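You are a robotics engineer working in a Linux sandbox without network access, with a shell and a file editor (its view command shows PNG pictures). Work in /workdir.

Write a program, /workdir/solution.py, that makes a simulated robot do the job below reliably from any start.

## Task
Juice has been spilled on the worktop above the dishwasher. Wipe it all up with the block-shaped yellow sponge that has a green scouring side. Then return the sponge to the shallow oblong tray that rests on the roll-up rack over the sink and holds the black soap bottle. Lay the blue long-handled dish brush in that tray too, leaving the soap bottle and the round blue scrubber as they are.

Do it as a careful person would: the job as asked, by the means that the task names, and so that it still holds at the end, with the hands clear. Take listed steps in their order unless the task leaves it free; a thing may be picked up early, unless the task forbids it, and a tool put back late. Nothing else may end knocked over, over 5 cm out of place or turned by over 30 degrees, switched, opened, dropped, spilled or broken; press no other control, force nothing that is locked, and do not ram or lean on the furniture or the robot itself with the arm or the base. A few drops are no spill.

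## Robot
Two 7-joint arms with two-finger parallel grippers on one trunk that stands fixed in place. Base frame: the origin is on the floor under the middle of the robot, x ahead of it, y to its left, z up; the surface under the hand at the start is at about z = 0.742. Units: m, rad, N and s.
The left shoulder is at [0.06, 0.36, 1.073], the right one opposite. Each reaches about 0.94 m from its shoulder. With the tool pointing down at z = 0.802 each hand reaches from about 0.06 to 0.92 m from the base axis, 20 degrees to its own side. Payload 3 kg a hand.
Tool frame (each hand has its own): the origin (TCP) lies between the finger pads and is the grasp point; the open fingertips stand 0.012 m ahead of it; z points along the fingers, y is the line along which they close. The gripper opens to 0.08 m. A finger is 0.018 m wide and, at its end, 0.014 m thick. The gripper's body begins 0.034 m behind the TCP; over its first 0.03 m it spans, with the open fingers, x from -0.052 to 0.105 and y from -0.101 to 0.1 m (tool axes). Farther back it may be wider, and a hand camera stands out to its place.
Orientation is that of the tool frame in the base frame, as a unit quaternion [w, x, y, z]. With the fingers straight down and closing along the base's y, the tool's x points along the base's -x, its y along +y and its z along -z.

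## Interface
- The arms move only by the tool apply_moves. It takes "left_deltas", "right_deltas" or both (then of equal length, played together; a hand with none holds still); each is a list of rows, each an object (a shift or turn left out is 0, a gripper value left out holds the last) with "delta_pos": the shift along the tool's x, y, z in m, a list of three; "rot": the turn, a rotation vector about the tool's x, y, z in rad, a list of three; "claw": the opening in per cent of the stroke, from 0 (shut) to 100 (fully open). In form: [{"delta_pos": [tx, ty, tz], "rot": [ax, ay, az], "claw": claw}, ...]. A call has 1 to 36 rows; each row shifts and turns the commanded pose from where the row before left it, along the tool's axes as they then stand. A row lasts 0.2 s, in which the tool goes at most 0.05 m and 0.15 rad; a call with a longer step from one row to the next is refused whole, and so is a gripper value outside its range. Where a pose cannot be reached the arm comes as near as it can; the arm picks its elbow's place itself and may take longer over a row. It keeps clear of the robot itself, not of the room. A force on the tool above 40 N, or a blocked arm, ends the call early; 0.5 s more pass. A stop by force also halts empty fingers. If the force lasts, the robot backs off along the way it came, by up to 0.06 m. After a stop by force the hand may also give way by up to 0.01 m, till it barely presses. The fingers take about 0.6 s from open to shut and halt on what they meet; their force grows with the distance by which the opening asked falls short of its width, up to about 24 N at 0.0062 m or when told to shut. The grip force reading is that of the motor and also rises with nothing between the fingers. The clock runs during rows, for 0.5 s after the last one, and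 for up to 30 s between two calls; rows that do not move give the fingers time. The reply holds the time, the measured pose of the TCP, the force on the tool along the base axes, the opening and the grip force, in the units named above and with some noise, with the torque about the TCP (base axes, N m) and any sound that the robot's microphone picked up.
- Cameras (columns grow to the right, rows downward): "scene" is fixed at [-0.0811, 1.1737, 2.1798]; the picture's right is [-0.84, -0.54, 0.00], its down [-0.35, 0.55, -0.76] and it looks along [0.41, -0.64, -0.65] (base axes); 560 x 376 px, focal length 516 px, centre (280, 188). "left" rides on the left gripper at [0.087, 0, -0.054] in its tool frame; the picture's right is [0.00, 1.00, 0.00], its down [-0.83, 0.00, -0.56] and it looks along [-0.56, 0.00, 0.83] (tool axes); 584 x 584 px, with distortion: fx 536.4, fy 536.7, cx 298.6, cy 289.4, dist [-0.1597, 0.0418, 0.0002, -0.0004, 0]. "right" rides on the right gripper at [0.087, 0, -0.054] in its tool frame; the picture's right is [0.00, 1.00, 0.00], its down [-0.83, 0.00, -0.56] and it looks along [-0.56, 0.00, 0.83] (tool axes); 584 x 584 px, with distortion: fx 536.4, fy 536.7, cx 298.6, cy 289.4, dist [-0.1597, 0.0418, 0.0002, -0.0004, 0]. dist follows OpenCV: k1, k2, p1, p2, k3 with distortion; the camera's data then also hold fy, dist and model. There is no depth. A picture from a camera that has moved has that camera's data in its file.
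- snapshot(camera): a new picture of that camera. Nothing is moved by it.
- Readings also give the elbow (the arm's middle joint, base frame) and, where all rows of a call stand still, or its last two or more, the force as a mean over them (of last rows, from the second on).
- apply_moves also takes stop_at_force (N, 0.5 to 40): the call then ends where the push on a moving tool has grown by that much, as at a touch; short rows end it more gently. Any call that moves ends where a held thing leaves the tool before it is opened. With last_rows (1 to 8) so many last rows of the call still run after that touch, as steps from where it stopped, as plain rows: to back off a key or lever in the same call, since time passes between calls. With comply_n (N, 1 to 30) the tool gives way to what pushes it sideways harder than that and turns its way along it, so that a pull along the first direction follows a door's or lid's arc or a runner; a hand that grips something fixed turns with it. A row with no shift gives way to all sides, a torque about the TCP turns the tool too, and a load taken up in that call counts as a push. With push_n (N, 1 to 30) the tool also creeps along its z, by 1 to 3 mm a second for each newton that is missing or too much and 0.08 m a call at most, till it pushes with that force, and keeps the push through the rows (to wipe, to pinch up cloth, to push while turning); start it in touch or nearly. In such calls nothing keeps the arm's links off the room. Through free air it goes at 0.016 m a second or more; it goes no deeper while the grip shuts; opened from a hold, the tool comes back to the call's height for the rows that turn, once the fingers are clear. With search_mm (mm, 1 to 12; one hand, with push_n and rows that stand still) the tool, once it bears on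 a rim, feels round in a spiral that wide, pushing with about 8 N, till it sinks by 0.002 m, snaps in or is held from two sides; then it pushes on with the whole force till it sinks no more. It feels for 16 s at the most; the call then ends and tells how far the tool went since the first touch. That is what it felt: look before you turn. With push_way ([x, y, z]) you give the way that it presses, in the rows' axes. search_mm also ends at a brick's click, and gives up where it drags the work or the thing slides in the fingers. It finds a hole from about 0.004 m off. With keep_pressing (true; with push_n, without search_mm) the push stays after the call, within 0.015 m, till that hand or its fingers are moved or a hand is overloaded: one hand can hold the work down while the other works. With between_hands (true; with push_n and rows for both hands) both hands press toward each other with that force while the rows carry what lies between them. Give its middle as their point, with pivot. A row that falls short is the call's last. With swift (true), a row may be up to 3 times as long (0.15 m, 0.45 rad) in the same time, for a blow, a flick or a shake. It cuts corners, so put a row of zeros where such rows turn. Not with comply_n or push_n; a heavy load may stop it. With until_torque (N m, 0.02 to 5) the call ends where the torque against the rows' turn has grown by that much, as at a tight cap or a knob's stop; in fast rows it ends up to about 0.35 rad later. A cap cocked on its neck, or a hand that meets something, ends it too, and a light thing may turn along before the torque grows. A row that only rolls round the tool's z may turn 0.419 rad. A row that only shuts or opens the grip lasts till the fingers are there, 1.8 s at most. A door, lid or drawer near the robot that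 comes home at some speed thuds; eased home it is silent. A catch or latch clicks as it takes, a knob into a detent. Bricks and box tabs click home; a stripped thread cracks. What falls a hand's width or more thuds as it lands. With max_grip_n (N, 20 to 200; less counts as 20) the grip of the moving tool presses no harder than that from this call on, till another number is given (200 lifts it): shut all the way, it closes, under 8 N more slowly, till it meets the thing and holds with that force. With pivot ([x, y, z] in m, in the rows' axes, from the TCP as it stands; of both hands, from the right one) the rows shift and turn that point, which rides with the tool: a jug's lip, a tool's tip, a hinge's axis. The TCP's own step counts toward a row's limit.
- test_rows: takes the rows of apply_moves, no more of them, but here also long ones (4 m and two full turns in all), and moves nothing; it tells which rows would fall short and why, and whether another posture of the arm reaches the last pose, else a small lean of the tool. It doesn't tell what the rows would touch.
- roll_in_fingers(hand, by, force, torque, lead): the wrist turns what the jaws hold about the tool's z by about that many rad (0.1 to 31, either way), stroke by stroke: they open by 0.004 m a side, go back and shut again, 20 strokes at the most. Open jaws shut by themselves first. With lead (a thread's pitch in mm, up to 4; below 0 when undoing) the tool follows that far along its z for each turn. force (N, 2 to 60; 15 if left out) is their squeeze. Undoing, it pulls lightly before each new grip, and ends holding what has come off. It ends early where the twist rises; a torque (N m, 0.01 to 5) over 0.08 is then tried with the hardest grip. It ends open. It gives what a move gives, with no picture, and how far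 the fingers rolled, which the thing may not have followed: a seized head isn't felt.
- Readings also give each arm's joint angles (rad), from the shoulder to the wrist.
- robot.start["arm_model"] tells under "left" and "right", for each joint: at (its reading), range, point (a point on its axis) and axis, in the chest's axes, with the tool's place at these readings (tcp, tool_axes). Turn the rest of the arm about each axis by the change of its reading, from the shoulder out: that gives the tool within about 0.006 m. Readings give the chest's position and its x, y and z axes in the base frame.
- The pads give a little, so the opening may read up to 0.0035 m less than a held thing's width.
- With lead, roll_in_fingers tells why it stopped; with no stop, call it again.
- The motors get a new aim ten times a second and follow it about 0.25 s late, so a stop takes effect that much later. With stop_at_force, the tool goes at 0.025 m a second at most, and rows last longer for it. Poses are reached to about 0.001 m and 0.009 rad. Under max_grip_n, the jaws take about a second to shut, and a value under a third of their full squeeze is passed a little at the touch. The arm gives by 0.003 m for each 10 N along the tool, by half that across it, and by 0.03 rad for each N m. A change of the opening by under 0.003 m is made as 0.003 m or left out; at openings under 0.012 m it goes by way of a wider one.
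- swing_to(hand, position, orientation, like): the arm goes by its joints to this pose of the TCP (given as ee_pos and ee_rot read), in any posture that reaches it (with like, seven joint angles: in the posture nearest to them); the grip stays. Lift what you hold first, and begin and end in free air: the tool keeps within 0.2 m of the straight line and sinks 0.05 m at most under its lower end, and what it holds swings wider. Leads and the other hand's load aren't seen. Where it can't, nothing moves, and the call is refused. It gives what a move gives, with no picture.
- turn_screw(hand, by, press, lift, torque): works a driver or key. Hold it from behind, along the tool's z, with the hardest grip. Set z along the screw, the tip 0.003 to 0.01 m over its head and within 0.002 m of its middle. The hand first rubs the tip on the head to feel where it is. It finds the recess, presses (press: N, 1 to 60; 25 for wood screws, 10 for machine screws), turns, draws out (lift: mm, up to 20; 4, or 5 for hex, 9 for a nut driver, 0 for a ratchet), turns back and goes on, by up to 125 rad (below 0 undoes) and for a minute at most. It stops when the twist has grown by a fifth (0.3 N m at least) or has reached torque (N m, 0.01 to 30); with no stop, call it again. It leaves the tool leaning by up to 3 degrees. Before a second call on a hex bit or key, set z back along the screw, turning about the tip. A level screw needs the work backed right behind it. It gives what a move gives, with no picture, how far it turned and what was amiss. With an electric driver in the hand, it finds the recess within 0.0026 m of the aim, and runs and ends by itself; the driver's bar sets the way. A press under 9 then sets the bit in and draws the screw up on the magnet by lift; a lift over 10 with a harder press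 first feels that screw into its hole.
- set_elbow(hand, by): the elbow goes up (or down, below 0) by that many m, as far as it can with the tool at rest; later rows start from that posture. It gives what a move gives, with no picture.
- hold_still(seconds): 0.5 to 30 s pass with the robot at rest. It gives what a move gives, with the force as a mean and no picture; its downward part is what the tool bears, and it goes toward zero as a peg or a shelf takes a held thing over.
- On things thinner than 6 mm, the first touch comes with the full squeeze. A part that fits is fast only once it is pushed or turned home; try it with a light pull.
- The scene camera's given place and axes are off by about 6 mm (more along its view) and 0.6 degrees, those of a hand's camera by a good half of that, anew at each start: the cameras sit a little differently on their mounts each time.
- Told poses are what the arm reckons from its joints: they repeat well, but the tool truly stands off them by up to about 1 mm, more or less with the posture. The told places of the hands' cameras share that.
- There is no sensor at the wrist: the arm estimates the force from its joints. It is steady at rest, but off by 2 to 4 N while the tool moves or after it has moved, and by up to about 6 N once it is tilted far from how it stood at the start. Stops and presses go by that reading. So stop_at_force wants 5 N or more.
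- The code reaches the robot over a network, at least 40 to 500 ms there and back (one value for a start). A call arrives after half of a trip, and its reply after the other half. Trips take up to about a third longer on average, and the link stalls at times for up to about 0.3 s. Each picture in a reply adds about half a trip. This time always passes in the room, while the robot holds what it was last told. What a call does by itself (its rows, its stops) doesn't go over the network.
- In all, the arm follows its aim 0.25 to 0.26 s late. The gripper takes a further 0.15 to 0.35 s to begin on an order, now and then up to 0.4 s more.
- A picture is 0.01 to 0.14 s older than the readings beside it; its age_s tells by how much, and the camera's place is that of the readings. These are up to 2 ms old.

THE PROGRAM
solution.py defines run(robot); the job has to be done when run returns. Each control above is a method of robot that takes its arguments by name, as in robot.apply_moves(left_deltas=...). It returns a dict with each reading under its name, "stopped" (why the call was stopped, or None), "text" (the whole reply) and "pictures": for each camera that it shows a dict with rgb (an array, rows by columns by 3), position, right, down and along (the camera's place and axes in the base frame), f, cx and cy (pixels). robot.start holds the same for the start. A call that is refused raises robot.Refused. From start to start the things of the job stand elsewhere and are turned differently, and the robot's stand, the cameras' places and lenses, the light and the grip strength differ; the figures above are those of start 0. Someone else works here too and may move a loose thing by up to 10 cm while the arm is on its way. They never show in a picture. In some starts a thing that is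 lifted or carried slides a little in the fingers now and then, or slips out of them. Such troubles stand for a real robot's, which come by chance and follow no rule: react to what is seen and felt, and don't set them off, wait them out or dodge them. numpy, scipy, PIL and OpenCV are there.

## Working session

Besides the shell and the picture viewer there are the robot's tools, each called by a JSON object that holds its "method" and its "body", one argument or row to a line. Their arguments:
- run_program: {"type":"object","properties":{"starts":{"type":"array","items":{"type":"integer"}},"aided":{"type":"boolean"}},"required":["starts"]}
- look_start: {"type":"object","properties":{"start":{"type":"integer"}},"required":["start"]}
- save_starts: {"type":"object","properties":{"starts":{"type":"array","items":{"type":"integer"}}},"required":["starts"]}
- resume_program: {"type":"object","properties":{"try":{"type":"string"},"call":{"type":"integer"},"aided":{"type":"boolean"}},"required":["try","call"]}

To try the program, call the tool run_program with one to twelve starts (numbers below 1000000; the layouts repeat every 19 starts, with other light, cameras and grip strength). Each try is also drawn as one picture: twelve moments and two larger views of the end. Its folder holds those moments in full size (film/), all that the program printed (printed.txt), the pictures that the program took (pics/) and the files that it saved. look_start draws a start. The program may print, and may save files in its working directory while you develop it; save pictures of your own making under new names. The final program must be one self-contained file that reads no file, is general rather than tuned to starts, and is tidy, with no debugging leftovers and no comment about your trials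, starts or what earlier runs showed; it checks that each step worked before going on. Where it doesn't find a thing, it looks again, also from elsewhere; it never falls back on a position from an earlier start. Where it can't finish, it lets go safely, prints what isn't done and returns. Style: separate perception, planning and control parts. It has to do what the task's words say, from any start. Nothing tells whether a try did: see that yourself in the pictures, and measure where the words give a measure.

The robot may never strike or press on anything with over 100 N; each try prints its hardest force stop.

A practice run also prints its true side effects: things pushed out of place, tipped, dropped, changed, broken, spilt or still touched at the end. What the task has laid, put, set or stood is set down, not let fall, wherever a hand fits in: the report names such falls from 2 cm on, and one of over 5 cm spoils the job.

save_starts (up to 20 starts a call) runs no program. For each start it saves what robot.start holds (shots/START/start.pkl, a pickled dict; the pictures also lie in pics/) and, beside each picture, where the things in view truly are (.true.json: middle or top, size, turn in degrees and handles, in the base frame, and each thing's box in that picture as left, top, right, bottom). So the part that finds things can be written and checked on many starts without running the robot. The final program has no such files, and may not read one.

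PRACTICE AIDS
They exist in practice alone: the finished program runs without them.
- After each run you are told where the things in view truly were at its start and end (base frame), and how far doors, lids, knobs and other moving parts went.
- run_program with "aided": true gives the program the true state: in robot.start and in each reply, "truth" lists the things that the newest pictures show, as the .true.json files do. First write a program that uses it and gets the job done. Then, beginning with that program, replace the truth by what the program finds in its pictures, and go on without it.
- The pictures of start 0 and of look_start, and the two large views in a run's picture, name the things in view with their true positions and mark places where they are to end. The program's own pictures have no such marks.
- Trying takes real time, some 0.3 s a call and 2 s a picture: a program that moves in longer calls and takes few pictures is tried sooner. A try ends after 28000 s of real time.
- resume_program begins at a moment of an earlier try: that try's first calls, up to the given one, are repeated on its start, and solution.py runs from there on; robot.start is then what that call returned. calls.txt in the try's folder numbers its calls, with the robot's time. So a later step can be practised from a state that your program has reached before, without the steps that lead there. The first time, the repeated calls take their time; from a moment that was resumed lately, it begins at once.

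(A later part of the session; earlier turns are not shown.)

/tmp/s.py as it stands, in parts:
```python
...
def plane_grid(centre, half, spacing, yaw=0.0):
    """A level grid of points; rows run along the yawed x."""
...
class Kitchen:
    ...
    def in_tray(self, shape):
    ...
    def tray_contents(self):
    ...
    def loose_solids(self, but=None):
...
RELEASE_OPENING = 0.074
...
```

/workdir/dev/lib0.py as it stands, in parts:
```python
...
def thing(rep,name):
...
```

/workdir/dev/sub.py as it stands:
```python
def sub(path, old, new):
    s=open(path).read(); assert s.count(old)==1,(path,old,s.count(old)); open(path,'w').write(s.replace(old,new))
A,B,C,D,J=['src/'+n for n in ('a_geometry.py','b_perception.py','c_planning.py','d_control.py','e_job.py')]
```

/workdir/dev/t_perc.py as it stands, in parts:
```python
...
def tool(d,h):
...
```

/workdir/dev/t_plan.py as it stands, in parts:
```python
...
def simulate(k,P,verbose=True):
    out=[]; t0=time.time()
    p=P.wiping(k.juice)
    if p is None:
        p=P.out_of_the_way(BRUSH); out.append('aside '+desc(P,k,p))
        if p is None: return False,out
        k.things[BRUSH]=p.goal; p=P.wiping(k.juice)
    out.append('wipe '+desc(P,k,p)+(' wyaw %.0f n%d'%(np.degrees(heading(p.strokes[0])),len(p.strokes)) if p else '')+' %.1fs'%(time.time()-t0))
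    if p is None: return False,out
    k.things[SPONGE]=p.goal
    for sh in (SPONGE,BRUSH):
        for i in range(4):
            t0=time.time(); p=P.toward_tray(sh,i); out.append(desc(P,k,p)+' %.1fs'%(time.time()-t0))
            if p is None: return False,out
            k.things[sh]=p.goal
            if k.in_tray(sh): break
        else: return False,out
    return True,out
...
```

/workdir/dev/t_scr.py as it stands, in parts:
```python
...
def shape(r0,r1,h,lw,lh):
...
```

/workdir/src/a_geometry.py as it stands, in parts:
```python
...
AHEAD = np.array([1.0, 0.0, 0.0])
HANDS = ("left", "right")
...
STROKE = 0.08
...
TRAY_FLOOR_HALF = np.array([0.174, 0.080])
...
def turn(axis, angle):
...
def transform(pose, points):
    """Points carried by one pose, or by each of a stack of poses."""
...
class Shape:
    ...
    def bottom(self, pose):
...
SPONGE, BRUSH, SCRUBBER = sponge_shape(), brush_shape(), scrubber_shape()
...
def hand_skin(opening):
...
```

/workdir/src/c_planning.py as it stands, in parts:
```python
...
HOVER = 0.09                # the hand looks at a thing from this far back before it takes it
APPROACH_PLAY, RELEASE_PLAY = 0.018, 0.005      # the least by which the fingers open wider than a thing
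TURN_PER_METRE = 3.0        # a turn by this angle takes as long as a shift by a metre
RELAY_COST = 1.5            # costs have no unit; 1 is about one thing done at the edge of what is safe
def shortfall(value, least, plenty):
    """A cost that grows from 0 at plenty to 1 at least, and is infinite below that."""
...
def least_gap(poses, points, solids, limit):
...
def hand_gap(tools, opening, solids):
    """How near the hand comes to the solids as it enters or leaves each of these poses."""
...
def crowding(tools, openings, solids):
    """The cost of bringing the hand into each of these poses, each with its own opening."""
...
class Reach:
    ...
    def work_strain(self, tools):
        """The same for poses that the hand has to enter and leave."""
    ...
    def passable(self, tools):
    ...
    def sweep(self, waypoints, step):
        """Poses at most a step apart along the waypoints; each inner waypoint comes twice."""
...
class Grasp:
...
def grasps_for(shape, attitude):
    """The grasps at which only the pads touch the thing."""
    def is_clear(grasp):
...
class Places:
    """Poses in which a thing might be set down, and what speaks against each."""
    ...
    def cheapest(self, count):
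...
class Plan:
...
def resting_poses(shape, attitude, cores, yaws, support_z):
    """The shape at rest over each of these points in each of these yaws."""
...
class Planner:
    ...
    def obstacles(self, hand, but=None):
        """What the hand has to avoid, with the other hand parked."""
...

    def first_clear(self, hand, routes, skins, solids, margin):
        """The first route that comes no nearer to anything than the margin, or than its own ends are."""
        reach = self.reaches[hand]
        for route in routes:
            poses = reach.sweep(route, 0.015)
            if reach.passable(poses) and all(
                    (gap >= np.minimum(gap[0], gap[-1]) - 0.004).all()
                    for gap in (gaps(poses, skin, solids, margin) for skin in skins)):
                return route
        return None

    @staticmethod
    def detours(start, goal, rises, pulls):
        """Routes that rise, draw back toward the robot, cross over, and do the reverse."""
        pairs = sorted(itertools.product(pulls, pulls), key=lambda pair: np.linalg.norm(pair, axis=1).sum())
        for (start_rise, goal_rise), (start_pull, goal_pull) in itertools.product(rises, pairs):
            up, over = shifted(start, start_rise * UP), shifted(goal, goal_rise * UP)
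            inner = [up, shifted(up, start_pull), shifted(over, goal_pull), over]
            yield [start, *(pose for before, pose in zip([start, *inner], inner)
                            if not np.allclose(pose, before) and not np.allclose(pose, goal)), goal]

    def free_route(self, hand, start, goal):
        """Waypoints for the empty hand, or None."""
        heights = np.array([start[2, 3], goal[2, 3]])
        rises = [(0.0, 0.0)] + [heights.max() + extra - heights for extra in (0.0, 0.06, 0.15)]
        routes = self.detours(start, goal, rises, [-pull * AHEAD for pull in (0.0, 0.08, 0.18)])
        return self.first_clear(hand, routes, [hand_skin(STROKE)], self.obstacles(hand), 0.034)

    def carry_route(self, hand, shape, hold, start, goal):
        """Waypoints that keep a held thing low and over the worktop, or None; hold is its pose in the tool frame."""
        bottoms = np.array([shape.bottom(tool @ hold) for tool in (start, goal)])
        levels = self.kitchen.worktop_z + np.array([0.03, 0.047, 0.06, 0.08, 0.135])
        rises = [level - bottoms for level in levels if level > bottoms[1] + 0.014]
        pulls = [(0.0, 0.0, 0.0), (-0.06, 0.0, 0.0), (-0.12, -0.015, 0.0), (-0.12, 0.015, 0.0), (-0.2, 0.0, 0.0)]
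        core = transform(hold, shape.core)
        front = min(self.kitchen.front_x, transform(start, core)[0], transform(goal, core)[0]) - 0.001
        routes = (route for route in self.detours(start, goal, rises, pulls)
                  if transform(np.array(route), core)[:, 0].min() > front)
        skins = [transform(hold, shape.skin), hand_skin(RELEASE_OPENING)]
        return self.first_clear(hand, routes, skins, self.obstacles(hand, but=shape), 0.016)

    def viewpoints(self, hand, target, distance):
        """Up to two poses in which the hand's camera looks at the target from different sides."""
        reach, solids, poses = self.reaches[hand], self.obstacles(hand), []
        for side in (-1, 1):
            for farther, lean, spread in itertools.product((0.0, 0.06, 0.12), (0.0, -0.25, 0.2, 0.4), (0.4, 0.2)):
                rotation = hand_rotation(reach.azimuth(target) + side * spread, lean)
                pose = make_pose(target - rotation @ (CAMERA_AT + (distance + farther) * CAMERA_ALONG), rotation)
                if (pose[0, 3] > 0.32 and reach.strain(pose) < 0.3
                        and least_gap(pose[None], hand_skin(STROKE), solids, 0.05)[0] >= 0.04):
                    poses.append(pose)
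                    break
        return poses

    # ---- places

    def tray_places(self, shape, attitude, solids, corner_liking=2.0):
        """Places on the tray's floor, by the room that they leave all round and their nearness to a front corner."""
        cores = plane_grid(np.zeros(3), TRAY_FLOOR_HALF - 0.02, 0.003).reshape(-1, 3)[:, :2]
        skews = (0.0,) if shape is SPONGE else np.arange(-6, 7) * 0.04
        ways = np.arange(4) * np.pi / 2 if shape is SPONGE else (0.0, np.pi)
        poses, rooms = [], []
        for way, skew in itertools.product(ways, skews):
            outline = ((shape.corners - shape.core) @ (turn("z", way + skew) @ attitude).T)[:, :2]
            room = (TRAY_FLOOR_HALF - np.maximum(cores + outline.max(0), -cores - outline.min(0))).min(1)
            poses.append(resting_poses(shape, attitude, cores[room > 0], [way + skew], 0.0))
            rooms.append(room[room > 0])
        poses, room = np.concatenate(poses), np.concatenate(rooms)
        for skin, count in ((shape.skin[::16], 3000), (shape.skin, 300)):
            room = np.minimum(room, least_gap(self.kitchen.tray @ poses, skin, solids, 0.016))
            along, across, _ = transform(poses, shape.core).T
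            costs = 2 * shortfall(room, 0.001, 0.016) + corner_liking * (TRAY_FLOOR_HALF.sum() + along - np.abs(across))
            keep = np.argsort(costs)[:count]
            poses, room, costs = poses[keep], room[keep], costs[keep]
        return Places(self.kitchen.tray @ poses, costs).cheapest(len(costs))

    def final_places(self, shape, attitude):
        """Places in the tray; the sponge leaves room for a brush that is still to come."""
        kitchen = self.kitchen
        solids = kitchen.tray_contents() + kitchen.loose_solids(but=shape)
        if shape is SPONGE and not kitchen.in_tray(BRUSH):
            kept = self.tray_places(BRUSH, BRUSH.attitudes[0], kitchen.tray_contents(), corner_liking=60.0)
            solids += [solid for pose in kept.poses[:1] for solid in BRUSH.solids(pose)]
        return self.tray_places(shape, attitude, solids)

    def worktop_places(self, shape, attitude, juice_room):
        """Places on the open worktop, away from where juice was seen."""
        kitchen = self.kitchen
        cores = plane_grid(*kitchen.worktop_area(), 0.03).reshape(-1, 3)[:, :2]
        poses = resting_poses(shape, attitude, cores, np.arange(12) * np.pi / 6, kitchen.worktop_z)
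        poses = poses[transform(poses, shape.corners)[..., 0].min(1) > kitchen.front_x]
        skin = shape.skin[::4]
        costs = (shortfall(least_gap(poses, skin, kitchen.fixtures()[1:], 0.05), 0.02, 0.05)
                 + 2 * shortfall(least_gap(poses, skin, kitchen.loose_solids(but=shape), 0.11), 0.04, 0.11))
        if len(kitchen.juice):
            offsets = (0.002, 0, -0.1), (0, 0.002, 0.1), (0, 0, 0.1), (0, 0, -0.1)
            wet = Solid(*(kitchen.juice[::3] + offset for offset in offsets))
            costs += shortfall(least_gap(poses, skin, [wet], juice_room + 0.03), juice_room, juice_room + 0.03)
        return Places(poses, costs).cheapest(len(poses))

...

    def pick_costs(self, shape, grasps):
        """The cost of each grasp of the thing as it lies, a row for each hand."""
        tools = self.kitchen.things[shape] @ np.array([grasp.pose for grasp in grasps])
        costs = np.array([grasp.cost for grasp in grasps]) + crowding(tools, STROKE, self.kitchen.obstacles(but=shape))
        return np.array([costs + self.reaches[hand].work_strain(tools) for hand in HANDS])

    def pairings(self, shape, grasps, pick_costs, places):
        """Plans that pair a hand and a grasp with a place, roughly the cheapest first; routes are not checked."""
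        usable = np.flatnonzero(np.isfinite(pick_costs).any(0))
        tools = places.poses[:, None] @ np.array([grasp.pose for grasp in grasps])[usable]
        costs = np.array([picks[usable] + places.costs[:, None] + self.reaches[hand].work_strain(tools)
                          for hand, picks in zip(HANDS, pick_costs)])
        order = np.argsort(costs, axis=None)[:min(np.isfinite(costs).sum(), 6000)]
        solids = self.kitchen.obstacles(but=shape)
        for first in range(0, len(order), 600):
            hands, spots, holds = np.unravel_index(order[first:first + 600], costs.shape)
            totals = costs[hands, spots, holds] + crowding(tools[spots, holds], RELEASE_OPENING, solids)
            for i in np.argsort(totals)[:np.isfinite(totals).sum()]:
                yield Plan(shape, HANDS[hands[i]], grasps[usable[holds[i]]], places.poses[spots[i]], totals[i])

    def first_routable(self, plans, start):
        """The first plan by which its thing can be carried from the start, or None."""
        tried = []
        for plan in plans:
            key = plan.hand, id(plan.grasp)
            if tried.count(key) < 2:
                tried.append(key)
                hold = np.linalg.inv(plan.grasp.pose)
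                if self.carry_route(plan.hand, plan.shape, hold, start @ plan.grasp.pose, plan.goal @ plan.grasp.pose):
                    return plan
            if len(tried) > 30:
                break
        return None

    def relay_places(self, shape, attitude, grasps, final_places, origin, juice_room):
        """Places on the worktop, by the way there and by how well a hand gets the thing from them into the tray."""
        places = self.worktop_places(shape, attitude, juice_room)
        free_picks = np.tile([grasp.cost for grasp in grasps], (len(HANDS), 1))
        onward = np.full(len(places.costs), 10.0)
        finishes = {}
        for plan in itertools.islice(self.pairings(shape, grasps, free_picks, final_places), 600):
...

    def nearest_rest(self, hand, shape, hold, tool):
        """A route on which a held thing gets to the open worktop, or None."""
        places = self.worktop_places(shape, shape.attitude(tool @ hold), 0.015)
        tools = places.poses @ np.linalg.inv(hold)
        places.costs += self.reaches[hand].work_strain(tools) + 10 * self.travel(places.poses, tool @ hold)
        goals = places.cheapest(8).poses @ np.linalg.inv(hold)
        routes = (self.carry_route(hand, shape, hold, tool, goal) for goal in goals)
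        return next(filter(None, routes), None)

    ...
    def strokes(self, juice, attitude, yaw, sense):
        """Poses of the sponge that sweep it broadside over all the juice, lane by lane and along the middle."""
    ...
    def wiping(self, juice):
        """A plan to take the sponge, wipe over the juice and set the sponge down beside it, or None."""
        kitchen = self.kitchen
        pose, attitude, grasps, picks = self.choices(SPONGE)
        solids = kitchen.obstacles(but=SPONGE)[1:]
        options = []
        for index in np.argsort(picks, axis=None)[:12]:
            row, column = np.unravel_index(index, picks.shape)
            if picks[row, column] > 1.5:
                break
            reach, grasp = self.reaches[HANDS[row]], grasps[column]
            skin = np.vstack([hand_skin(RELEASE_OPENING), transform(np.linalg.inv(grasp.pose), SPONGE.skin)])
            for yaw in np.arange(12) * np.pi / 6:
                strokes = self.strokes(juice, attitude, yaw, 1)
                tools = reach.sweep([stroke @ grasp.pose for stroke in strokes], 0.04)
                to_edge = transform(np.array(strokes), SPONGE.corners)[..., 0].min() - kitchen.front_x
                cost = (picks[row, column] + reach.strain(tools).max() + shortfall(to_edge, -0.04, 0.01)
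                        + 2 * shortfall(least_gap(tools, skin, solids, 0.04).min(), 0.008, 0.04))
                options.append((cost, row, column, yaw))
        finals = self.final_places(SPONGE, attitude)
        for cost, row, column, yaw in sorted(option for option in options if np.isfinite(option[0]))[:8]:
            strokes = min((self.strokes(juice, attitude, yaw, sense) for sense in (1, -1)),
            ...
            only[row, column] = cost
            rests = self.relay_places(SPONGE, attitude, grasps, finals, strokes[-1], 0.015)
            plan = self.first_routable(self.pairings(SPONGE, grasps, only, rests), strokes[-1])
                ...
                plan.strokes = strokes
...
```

```bash
cd /workdir; python3 - <<'E'
exec(open('dev/sub.py').read())
s=open(C).read()
a=s.index('    def first_clear(self'); b=s.index('    @staticmethod\n    def detours')
s=s[:a]+'''    def is_clear(self, hand, route, skins, solids, margin):
        """Whether a route keeps the margin from everything, or at least the room that its own ends have."""
        reach = self.reaches[hand]
        poses = reach.sweep(route, 0.015)
        eased = 0.25 * np.linalg.norm(poses[:, :2, 3] - poses[0, :2, 3], axis=1, keepdims=True)
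        return reach.passable(poses) and all(
            (gap >= np.minimum(np.maximum(gap[0], np.minimum(gap[0] + eased, 0.012)), gap[-1]) - 0.004).all()
            for gap in (gaps(poses, skin, solids, margin) for skin in skins))

'''+s[b:]
a=s.index('        routes = self.detours(start, goal, rises, [-pull'); b=s.index('    def viewpoints(')
s=s[:a]+'''        routes = self.detours(start, goal, rises, [-pull * AHEAD for pull in (0.0, 0.08, 0.18)])
        solids = self.obstacles(hand)
        return next((route for route in routes if self.is_clear(hand, route, [hand_skin(STROKE)], solids, 0.034)), None)

    def fall_risk(self, shape, hold, route):
        """The cost of carrying a thing high up, or nearer to the worktop's edge than it starts and ends."""
        poses = np.array(route) @ hold
        ahead = transform(poses, shape.core)[:, 0] - self.kitchen.front_x
        heights = transform(poses, shape.corners)[..., 2].min(1) - self.kitchen.worktop_z
        if ahead.min() < min(0.0, ahead[0], ahead[-1]) - 0.001:
            return np.inf
        return 25 * round(max(heights.max() - 0.062, 0) + min(0.085, ahead[0], ahead[-1]) - min(0.085, ahead.min()), 3)

    def carry_route(self, hand, shape, hold, start, goal, max_risk=np.inf):
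        """The safest waypoints for a held thing, or None; hold is its pose in the tool frame."""
        bottoms = np.array([shape.bottom(tool @ hold) for tool in (start, goal)])
        levels = self.kitchen.worktop_z + np.array([0.03, 0.047, 0.06, 0.08, 0.135])
        rises = [level - bottoms for level in levels if level > bottoms[1] + 0.014]
        pulls = [(0.0, 0.0, 0.0), (-0.06, 0.0, 0.0), (-0.12, -0.015, 0.0), (-0.12, 0.015, 0.0), (-0.17, 0.0, 0.0)]
        routes = [(self.fall_risk(shape, hold, route), route) for route in self.detours(start, goal, rises, pulls)]
        skins = [transform(hold, shape.skin), hand_skin(CARRY_OPENING)]
        solids = self.obstacles(hand, but=shape)
        return next((route for risk, route in sorted(routes, key=lambda item: item[0])
                     if risk < max_risk and self.is_clear(hand, route, skins, solids, 0.016)), None)

    def widest_opening(self, shape, tool, least):
        """The widest opening, from the least on, at which the fingers keep clear of all but the thing."""
        solids = self.kitchen.obstacles(but=shape)
        wanted = min(hand_gap(tool[None], least, solids)[0], 0.006)
        return next((opening for opening in np.arange(STROKE, least, -0.003)
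                     if hand_gap(tool[None], opening, solids)[0] >= wanted), min(least, STROKE))

'''+s[b:]
a=s.index('    def tray_places('); b=s.index('    def worktop_places(')
s=s[:a]+'''    def tray_places(self, shape, attitude, solids, corner_liking=2.0):
        """Distinct places on the tray's floor, by the room left all round and their nearness to a front corner."""
        cores = plane_grid(np.zeros(3), TRAY_FLOOR_HALF - 0.02, 0.003).reshape(-1, 3)[:, :2]
        skews = (0.0,) if shape is SPONGE else np.arange(-7, 8) * 0.04
        ways = np.arange(4) * np.pi / 2 if shape is SPONGE else (0.0, np.pi)
        poses, rooms = [], []
        for way, skew in itertools.product(ways, skews):
            outline = ((shape.corners - shape.core) @ (turn("z", way + skew) @ attitude).T)[:, :2]
            room = (TRAY_FLOOR_HALF - np.maximum(cores + outline.max(0), -cores - outline.min(0))).min(1)
            poses.append(resting_poses(shape, attitude, cores[room > -0.001], [way + skew], 0.0))
            rooms.append(room[room > -0.001])
        poses, room = np.concatenate(poses), np.concatenate(rooms)
        for skin, count in ((shape.skin[::16], 3000), (shape.skin, 800)):
            room = np.minimum(room, least_gap(self.kitchen.tray @ poses, skin, solids, 0.016))
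            along, across, _ = transform(poses, shape.core).T
            costs = 3 * shortfall(room, -0.001, 0.016) + corner_liking * (0.2 + along - np.abs(across))
            keep = np.argsort(costs)[:count]
            poses, room, costs = poses[keep], room[keep], costs[keep]
        cells = np.column_stack([transform(poses, shape.core)[:, :2] // (0.011, 0.0029), poses[:, :2, 0].round()])
        distinct = np.unique(cells, axis=0, return_index=True)[1]
        return Places(self.kitchen.tray @ poses[distinct], costs[distinct]).cheapest(120)

    def final_places(self, shape, attitude):
        """Places in the tray; the sponge leaves all the room that it can for a brush that is still to come."""
        kitchen = self.kitchen
        places = self.tray_places(shape, attitude, kitchen.tray_contents() + kitchen.loose_solids(but=shape))
        if shape is SPONGE and not kitchen.in_tray(BRUSH):
            kept = self.tray_places(BRUSH, BRUSH.attitudes[0], kitchen.tray_contents(), corner_liking=60.0)
            solids = [solid for pose in kept.poses[:1] for solid in BRUSH.solids(pose)]
            places.costs += 5 * shortfall(least_gap(places.poses, shape.skin, solids, 0.028), 0.0, 0.028)
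        return places

'''+s[b:]
a=s.index('    def pick_costs('); b=s.index('    def nearest_rest(')
s=s[:a]+'''    def pick_costs(self, shape, grasps):
        """The cost of each grasp of the thing as it lies, a row for each hand."""
        tools = self.kitchen.things[shape] @ np.array([grasp.pose for grasp in grasps])
        costs, widths = np.transpose([(grasp.cost, grasp.width) for grasp in grasps])
        costs += crowding(tools, widths + APPROACH_PLAY, self.kitchen.obstacles(but=shape))
        return np.array([costs + self.reaches[hand].work_strain(tools) for hand in HANDS])

    def pairings(self, shape, grasps, pick_costs, places):
        """Plans that pair a hand and a grasp with a place, about the cheapest first; routes are not checked."""
        usable = np.flatnonzero(np.isfinite(pick_costs).any(0))
        tools = places.poses[:, None] @ np.array([grasp.pose for grasp in grasps])[usable]
        openings = np.array([grasp.width + RELEASE_PLAY for grasp in grasps])[usable]
        costs = np.array([picks[usable] + places.costs[:, None] + self.reaches[hand].work_strain(tools)
                          for hand, picks in zip(HANDS, pick_costs)])
        order = np.argsort(costs, axis=None)[:min(np.isfinite(costs).sum(), 15000)]
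        solids, waiting = self.kitchen.obstacles(but=shape), []
        for first in range(0, len(order), 600):
            batch = hands, spots, holds = np.unravel_index(order[first:first + 600], costs.shape)
            totals = costs[batch] + crowding(tools[spots, holds], openings[holds], solids)
            waiting += [Plan(shape, HANDS[hands[i]], grasps[usable[holds[i]]], places.poses[spots[i]], totals[i])
                        for i in np.flatnonzero(np.isfinite(totals))]
            waiting.sort(key=lambda plan: plan.cost)
            while waiting and waiting[0].cost < costs[batch].max() + 0.3:
                yield waiting.pop(0)
        yield from waiting

    def best_routable(self, plans, start, bound=np.inf):
        """The plan that is cheapest together with its route from the start, if one costs less than the bound."""
        best, tried = None, []
        for plan in itertools.takewhile(lambda plan: plan.cost < bound - 0.2 and len(tried) < 30, plans):
            key = plan.hand, id(plan.grasp)
            if tried.count(key) < 2:
                tried.append(key)
                hold = np.linalg.inv(plan.grasp.pose)
                route = self.carry_route(plan.hand, plan.shape, hold, start @ plan.grasp.pose,
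                                         plan.goal @ plan.grasp.pose, bound - plan.cost)
                if route:
                    plan.cost += self.fall_risk(plan.shape, hold, route)
                    best, bound = plan, plan.cost
        return best

    def finishes(self, shape, grasps, final_places):
        """For some hands and grasps, the cheapest plan to lay the thing in the tray, wherever it comes from."""
        free_picks = np.tile([grasp.cost for grasp in grasps], (len(HANDS), 1))
        plans = {}
        for plan in itertools.islice(self.pairings(shape, grasps, free_picks, final_places), 600):
            plans.setdefault((plan.hand, id(plan.grasp)), plan)
        return list(plans.values())

    def relay_places(self, shape, attitude, finishes, origin, juice_room):
        """Places on the worktop, by the way there and by how well a hand gets the thing from them into the tray."""
        places = self.worktop_places(shape, attitude, juice_room)
        onward = np.full(len(places.costs), 20.0)
        for plan in finishes:
            strain = self.reaches[plan.hand].work_strain(places.poses @ plan.grasp.pose)
            onward = np.minimum(onward, plan.cost + strain + 1.5 * self.travel(places.poses, plan.goal))
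        for best in np.argsort(onward + places.costs)[:1]:
            by_way_of_best = onward[best] + 2 * RELAY_COST + 6 * self.travel(places.poses, places.poses[best])
            onward = np.minimum(onward, by_way_of_best)
        costs = places.costs + onward + self.travel(places.poses, origin)
        order = np.argsort(costs)
        keep = np.concatenate([order[:300], order[300::11]])
        return Places(places.poses[keep], costs[keep])

    @staticmethod
    def travel(poses, other):
        """A small cost for the way from each pose to another."""
        turned = np.arccos(np.clip(poses[:, :3, 0] @ other[:3, 0], -1, 1))
        return np.linalg.norm(poses[:, :3, 3] - other[:3, 3], axis=1) + 0.05 * turned

    def choices(self, shape):
        pose = self.kitchen.things[shape]
        attitude = shape.attitude(pose)
        grasps = grasps_for(shape, attitude)
        return pose, attitude, grasps, self.pick_costs(shape, grasps), self.final_places(shape, attitude)

    def toward_tray(self, shape):
        """The next move of a thing: into the tray, or to where a hand can take it there; None if there is none."""
        pose, attitude, grasps, picks, finals = self.choices(shape)
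        finishes = self.finishes(shape, grasps, finals)
        if not finishes:
            return None
        relays = self.relay_places(shape, attitude, finishes, pose, 0.015)
        relays.costs += RELAY_COST + 3 * shortfall(self.travel(relays.poses, pose), 0.03, 0.1)
        relay = self.best_routable(self.pairings(shape, grasps, picks, relays), pose)
        finals.costs += self.travel(finals.poses, pose)
        bound = relay.cost if relay else np.inf
        return self.best_routable(self.pairings(shape, grasps, picks, finals), pose, bound) or relay

    def out_of_the_way(self, shape):
        """A move of a thing to well away from the juice and the other thing, or None."""
        pose, attitude, grasps, picks, finals = self.choices(shape)
        places = self.relay_places(shape, attitude, self.finishes(shape, grasps, finals), pose, 0.1)
        return self.best_routable(self.pairings(shape, grasps, picks, places), pose)

'''+s[b:]
open(C,'w').write(s)
sub(C,"""APPROACH_PLAY, RELEASE_PLAY =""","""CARRY_OPENING = 0.06
APPROACH_PLAY, RELEASE_PLAY =""")
sub(C,"""        pose, attitude, grasps, picks = self.choices(SPONGE)
""","""        pose, attitude, grasps, picks, finals = self.choices(SPONGE)
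""")
sub(C,"hand_skin(RELEASE_OPENING), transform(np.linalg","hand_skin(STROKE), transform(np.linalg")
sub(C,"""        finals = self.final_places(SPONGE, attitude)
""","""        finishes = self.finishes(SPONGE, grasps, finals)
""")
sub(C,"self.relay_places(SPONGE, attitude, grasps, finals, strokes[-1], 0.015)","self.relay_places(SPONGE, attitude, finishes, strokes[-1], 0.015)")
s=open(C).read().replace('first_routable','best_routable'); open(C,'w').write(s)
s=open('dev/t_plan.py').read().replace('P.toward_tray(sh,i)','P.toward_tray(sh)').replace("len(r))","len(r))+' risk %.1f'%P.fall_risk(p.shape,np.linalg.inv(G),r)+' w%.3f'%p.grasp.width"); open('dev/t_plan.py','w').write(s)
E
(python3 dev/t_plan.py 0 1 2 3 4 5 6 7 8 > /tmp/a.txt 2>&1 &  python3 dev/t_plan.py 9 10 11 12 13 14 15 16 17 18 > /tmp/b.txt 2>&1; wait); cat /tmp/a.txt /tmp/b.txt
```

```text
0 True
   wipe sponge l site [0.    0.011] tilt [-0.    0.15] yaw 1.6 -> top [0.652 0.068] 0 cost 4.3 lvl 0.030 n4 risk 0.0 w0.066 wyaw 0 n6 2.8s
   sponge r site [0.    0.007] tilt [0. 0.] yaw 0.0 -> TRAY [-0.103  0.03 ] 2 cost 3.1 lvl 0.047 n4 risk 0.0 w0.066 2.2s
   dish b l site [0.007 0.046] tilt [-0.   -0.24] yaw 0.4 -> TRAY [-0.136 -0.042] -5 cost 3.0 lvl 0.060 n6 risk 0.0 w0.048 3.0s
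1 True
   wipe sponge l site [0.    0.007] tilt [0. 0.] yaw -1.5 -> top [0.652 0.018] 180 cost 3.8 lvl 0.030 n4 risk 0.0 w0.066 wyaw 150 n6 2.5s
   sponge r site [0.    0.007] tilt [0. 0.] yaw -0.0 -> TRAY [-0.103  0.03 ] -178 cost 3.1 lvl 0.047 n4 risk 0.0 w0.066 2.1s
   dish b l site [0.007 0.046] tilt [-0.   -0.02] yaw 0.7 -> top [0.679 0.018] 0 cost 3.5 lvl 0.030 n4 risk 0.0 w0.048 2.1s
   dish b r site [0.007 0.046] tilt [ 0.03 -0.02] yaw 0.3 -> TRAY [-0.133 -0.042] -5 cost 1.4 lvl 0.060 n6 risk 0.0 w0.048 2.1s
2 True
   wipe sponge l site [0.    0.011] tilt [0. 0.] yaw -1.5 -> top [0.602 0.118] 180 cost 4.6 lvl 0.030 n4 risk 0.0 w0.066 wyaw 180 n6 2.2s
   sponge l site [0.    0.007] tilt [0. 0.] yaw -0.0 -> TRAY [-0.103  0.03 ] -178 cost 3.1 lvl 0.047 n4 risk 0.0 w0.066 1.9s
   dish b l site [0.007 0.046] tilt [ 0.   -0.02] yaw 1.6 -> TRAY [-0.133 -0.042] -5 cost 2.0 lvl 0.060 n5 risk 0.0 w0.048 2.6s
3 True
   wipe sponge l site [0.    0.007] tilt [ 0.   -0.15] yaw -1.5 -> top [0.592 0.018] -150 cost 4.6 lvl 0.030 n4 risk 0.0 w0.066 wyaw 180 n6 2.8s
   sponge r site [0.    0.007] tilt [0. 0.] yaw 0.5 -> TRAY [-0.103  0.03 ] -178 cost 3.1 lvl 0.047 n4 risk 0.0 w0.066 2.0s
   dish b l site [0.007 0.046] tilt [-0.   -0.02] yaw -1.3 -> top [0.679 0.018] 0 cost 3.5 lvl 0.030 n4 risk 0.0 w0.048 2.4s
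   dish b r site [0.007 0.046] tilt [ 0.03 -0.02] yaw 0.3 -> TRAY [-0.133 -0.042] -5 cost 1.4 lvl 0.060 n6 risk 0.0 w0.048 2.4s
4 True
   wipe sponge l site [0.    0.007] tilt [0. 0.] yaw -1.5 -> top [0.422 0.118] 150 cost 4.0 lvl 0.030 n4 risk 0.0 w0.066 wyaw 150 n6 2.9s
   sponge l site [0.    0.007] tilt [0. 0.] yaw -0.5 -> TRAY [-0.103  0.03 ] -178 cost 3.2 lvl 0.047 n4 risk 0.0 w0.066 2.5s
   dish b l site [0.007 0.046] tilt [ 0.   -0.02] yaw -0.9 -> TRAY [-0.133 -0.042] -5 cost 1.5 lvl 0.060 n6 risk 0.0 w0.048 2.6s
5 True
   wipe sponge l site [0.    0.007] tilt [0. 0.] yaw -1.5 -> top [0.422 0.068] 150 cost 4.0 lvl 0.030 n4 risk 0.0 w0.066 wyaw 150 n6 2.6s
   sponge l site [0.    0.007] tilt [0. 0.] yaw -0.5 -> TRAY [-0.103  0.03 ] -178 cost 3.2 lvl 0.047 n4 risk 0.0 w0.066 2.0s
   dish b l site [0.007 0.046] tilt [ 0.   -0.13] yaw -1.0 -> TRAY [-0.133 -0.042] -5 cost 2.2 lvl 0.060 n6 risk 0.0 w0.048 2.5s
6 True
   wipe sponge l site [0.    0.007] tilt [0. 0.] yaw -1.5 -> top [0.622 0.068] 150 cost 4.3 lvl 0.030 n4 risk 0.0 w0.066 wyaw 150 n6 2.3s
   sponge r site [0.    0.007] tilt [ 0.   -0.15] yaw -0.5 -> TRAY [-0.103  0.03 ] -178 cost 3.6 lvl 0.047 n4 risk 0.0 w0.066 2.0s
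   dish b l site [0.007 0.046] tilt [-0.   -0.46] yaw -0.1 -> top [0.619 0.068] 0 cost 6.8 lvl 0.030 n4 risk 0.0 w0.048 2.0s
   dish b r site [0.007 0.046] tilt [ 0.03 -0.02] yaw 0.3 -> TRAY [-0.133 -0.042] -5 cost 1.5 lvl 0.060 n5 risk 0.0 w0.048 2.4s
7 True
   wipe sponge l site [0.    0.007] tilt [0. 0.] yaw -1.5 -> top [0.652 0.018] 180 cost 3.8 lvl 0.030 n4 risk 0.0 w0.066 wyaw 150 n6 2.3s
   sponge r site [0.    0.007] tilt [0. 0.] yaw -0.0 -> TRAY [-0.103  0.03 ] -178 cost 3.1 lvl 0.047 n4 risk 0.0 w0.066 2.3s
   dish b l site [0.007 0.046] tilt [ 0.   -0.09] yaw -0.2 -> top [0.679 0.017] 30 cost 4.1 lvl 0.030 n4 risk 0.0 w0.048 2.3s
   dish b r site [0.007 0.046] tilt [-0.   -0.02] yaw 0.5 -> TRAY [-0.133 -0.042] -5 cost 1.4 lvl 0.060 n6 risk 0.0 w0.048 2.6s
8 True
   wipe sponge l site [0.    0.011] tilt [-0.    0.15] yaw 1.6 -> top [0.652 0.068] 0 cost 4.4 lvl 0.030 n4 risk 0.0 w0.066 wyaw 0 n6 2.8s
   sponge r site [0.    0.007] tilt [0. 0.] yaw 0.0 -> TRAY [-0.103  0.03 ] 2 cost 3.1 lvl 0.047 n4 risk 0.0 w0.066 2.5s
   dish b l site [0.007 0.046] tilt [-0.   -0.24] yaw 0.5 -> TRAY [-0.136 -0.042] -5 cost 3.1 lvl 0.060 n5 risk 0.0 w0.048 2.4s
9 True
   wipe sponge l site [0.    0.007] tilt [0. 0.] yaw -1.5 -> top [0.652 0.018] 180 cost 3.8 lvl 0.030 n4 risk 0.0 w0.066 wyaw 150 n6 2.6s
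   sponge r site [0.    0.007] tilt [0. 0.] yaw -0.0 -> TRAY [-0.103  0.03 ] -178 cost 3.1 lvl 0.047 n4 risk 0.0 w0.066 2.4s
   dish b l site [0.007 0.046] tilt [ 0.   -0.02] yaw 0.4 -> top [0.679 0.018] 0 cost 3.4 lvl 0.030 n4 risk 0.0 w0.048 2.7s
   dish b r site [0.007 0.046] tilt [ 0.03 -0.02] yaw 0.3 -> TRAY [-0.133 -0.042] -5 cost 1.4 lvl 0.060 n6 risk 0.0 w0.048 2.7s
10 True
   wipe sponge l site [0.    0.007] tilt [0. 0.] yaw -1.5 -> top [0.372 0.068] 150 cost 4.0 lvl 0.030 n4 risk 0.0 w0.066 wyaw 150 n6 2.8s
   sponge l site [0.    0.007] tilt [0. 0.] yaw -0.5 -> TRAY [-0.103  0.03 ] -178 cost 3.2 lvl 0.047 n4 risk 0.0 w0.066 2.2s
   dish b r site [0.007 0.046] tilt [-0.   -0.02] yaw 1.0 -> TRAY [-0.133 -0.042] -5 cost 1.4 lvl 0.060 n6 risk 0.0 w0.048 2.6s
11 True
   wipe sponge l site [0.    0.007] tilt [0. 0.] yaw -1.5 -> top [0.742 0.068] -150 cost 4.4 lvl 0.030 n4 risk 0.0 w0.066 wyaw -150 n6 2.6s
   sponge r site [0.    0.007] tilt [ 0.   -0.15] yaw 0.5 -> TRAY [-0.103  0.03 ] -178 cost 3.7 lvl 0.047 n4 risk 0.0 w0.066 1.9s
   dish b l site [0.07  0.051] tilt [ 0.15 -0.22] yaw -0.8 -> top [0.619 0.068] 0 cost 7.4 lvl 0.030 n4 risk 0.0 w0.015 1.9s
   dish b r site [0.007 0.046] tilt [ 0.03 -0.02] yaw 0.3 -> TRAY [-0.133 -0.042] -5 cost 1.5 lvl 0.060 n5 risk 0.0 w0.048 2.1s
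12 True
   wipe sponge l site [0.    0.007] tilt [0. 0.] yaw -1.5 -> top [0.472 0.018] 150 cost 4.1 lvl 0.030 n4 risk 0.0 w0.066 wyaw 150 n6 2.4s
   sponge r site [0.    0.007] tilt [0. 0.] yaw -0.5 -> TRAY [-0.103  0.03 ] -178 cost 3.3 lvl 0.047 n4 risk 0.0 w0.066 2.2s
   dish b r site [0.007 0.046] tilt [0.05 0.19] yaw 3.1 -> TRAY [-0.133 -0.042] -5 cost 4.3 lvl 0.060 n6 risk 0.0 w0.048 2.8s
13 True
   wipe sponge l site [0.    0.007] tilt [0. 0.] yaw -1.5 -> top [0.552 0.018] 150 cost 3.9 lvl 0.030 n4 risk 0.0 w0.066 wyaw 150 n6 2.5s
   sponge l site [0.    0.007] tilt [0. 0.] yaw -0.5 -> TRAY [-0.103  0.03 ] -178 cost 3.1 lvl 0.047 n4 risk 0.0 w0.066 2.3s
   dish b r site [0.007 0.046] tilt [ 0.   -0.13] yaw 0.7 -> TRAY [-0.133 -0.042] -5 cost 2.1 lvl 0.060 n6 risk 0.0 w0.048 2.5s
14 True
   wipe sponge l site [0.    0.007] tilt [0. 0.] yaw -1.5 -> top [0.422 0.018] 150 cost 4.4 lvl 0.030 n4 risk 0.0 w0.066 wyaw 180 n6 3.1s
   sponge r site [0.    0.007] tilt [0. 0.] yaw -0.5 -> TRAY [-0.103  0.03 ] -178 cost 3.3 lvl 0.047 n4 risk 0.0 w0.066 1.7s
   dish b r site [0.007 0.046] tilt [ 0.03 -0.09] yaw 1.0 -> TRAY [-0.133 -0.042] -5 cost 2.2 lvl 0.060 n6 risk 0.0 w0.048 2.7s
15 True
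   wipe sponge l site [0.    0.007] tilt [0. 0.] yaw -1.5 -> top [0.622 0.068] 150 cost 4.3 lvl 0.030 n4 risk 0.0 w0.066 wyaw 150 n6 2.2s
   sponge r site [0.    0.007] tilt [-0.   -0.15] yaw -0.5 -> TRAY [-0.103  0.03 ] -178 cost 3.6 lvl 0.047 n4 risk 0.0 w0.066 1.8s
   dish b l site [0.007 0.046] tilt [ 0.   -0.35] yaw -0.2 -> top [0.619 0.068] 0 cost 6.0 lvl 0.030 n4 risk 0.0 w0.048 2.1s
   dish b r site [0.007 0.046] tilt [ 0.03 -0.02] yaw 0.3 -> TRAY [-0.133 -0.042] -5 cost 1.5 lvl 0.060 n5 risk 0.0 w0.048 2.1s
16 True
   wipe sponge l site [0.    0.007] tilt [0. 0.] yaw -1.5 -> top [0.472 0.228] -150 cost 4.4 lvl 0.030 n4 risk 0.0 w0.066 wyaw 150 n6 3.2s
   sponge r site [0.    0.007] tilt [0. 0.] yaw 0.5 -> TRAY [-0.103  0.03 ] -178 cost 3.4 lvl 0.047 n5 risk 0.0 w0.066 2.3s
   dish b r site [0.007 0.046] tilt [-0.   -0.02] yaw 0.7 -> TRAY [-0.133 -0.042] -5 cost 1.4 lvl 0.060 n6 risk 0.0 w0.048 2.5s
17 True
   wipe sponge l site [0.    0.007] tilt [0. 0.] yaw -1.5 -> top [0.472 0.018] 150 cost 4.1 lvl 0.030 n4 risk 0.0 w0.066 wyaw 150 n6 2.7s
   sponge r site [0.    0.007] tilt [0. 0.] yaw -0.5 -> TRAY [-0.103  0.03 ] -178 cost 3.3 lvl 0.047 n4 risk 0.0 w0.066 2.0s
   dish b r site [0.007 0.046] tilt [ 0.07 -0.16] yaw 0.6 -> TRAY [-0.124 -0.042] -5 cost 3.0 lvl 0.060 n6 risk 0.8 w0.048 4.8s
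18 True
   wipe sponge l site [0.    0.007] tilt [0. 0.] yaw -1.5 -> top [0.652 0.018] 180 cost 3.8 lvl 0.030 n4 risk 0.0 w0.066 wyaw -150 n6 1.9s
   sponge r site [0.    0.007] tilt [0. 0.] yaw -0.0 -> TRAY [-0.103  0.03 ] -178 cost 3.1 lvl 0.047 n4 risk 0.0 w0.066 1.3s
   dish b l site [0.007 0.046] tilt [0.   0.02] yaw -1.6 -> top [0.679 0.017] 30 cost 3.7 lvl 0.030 n4 risk 0.0 w0.048 1.5s
   dish b r site [0.007 0.046] tilt [-0.   -0.02] yaw 0.5 -> TRAY [-0.133 -0.042] -5 cost 1.4 lvl 0.060 n6 risk 0.0 w0.048 1.5s
```

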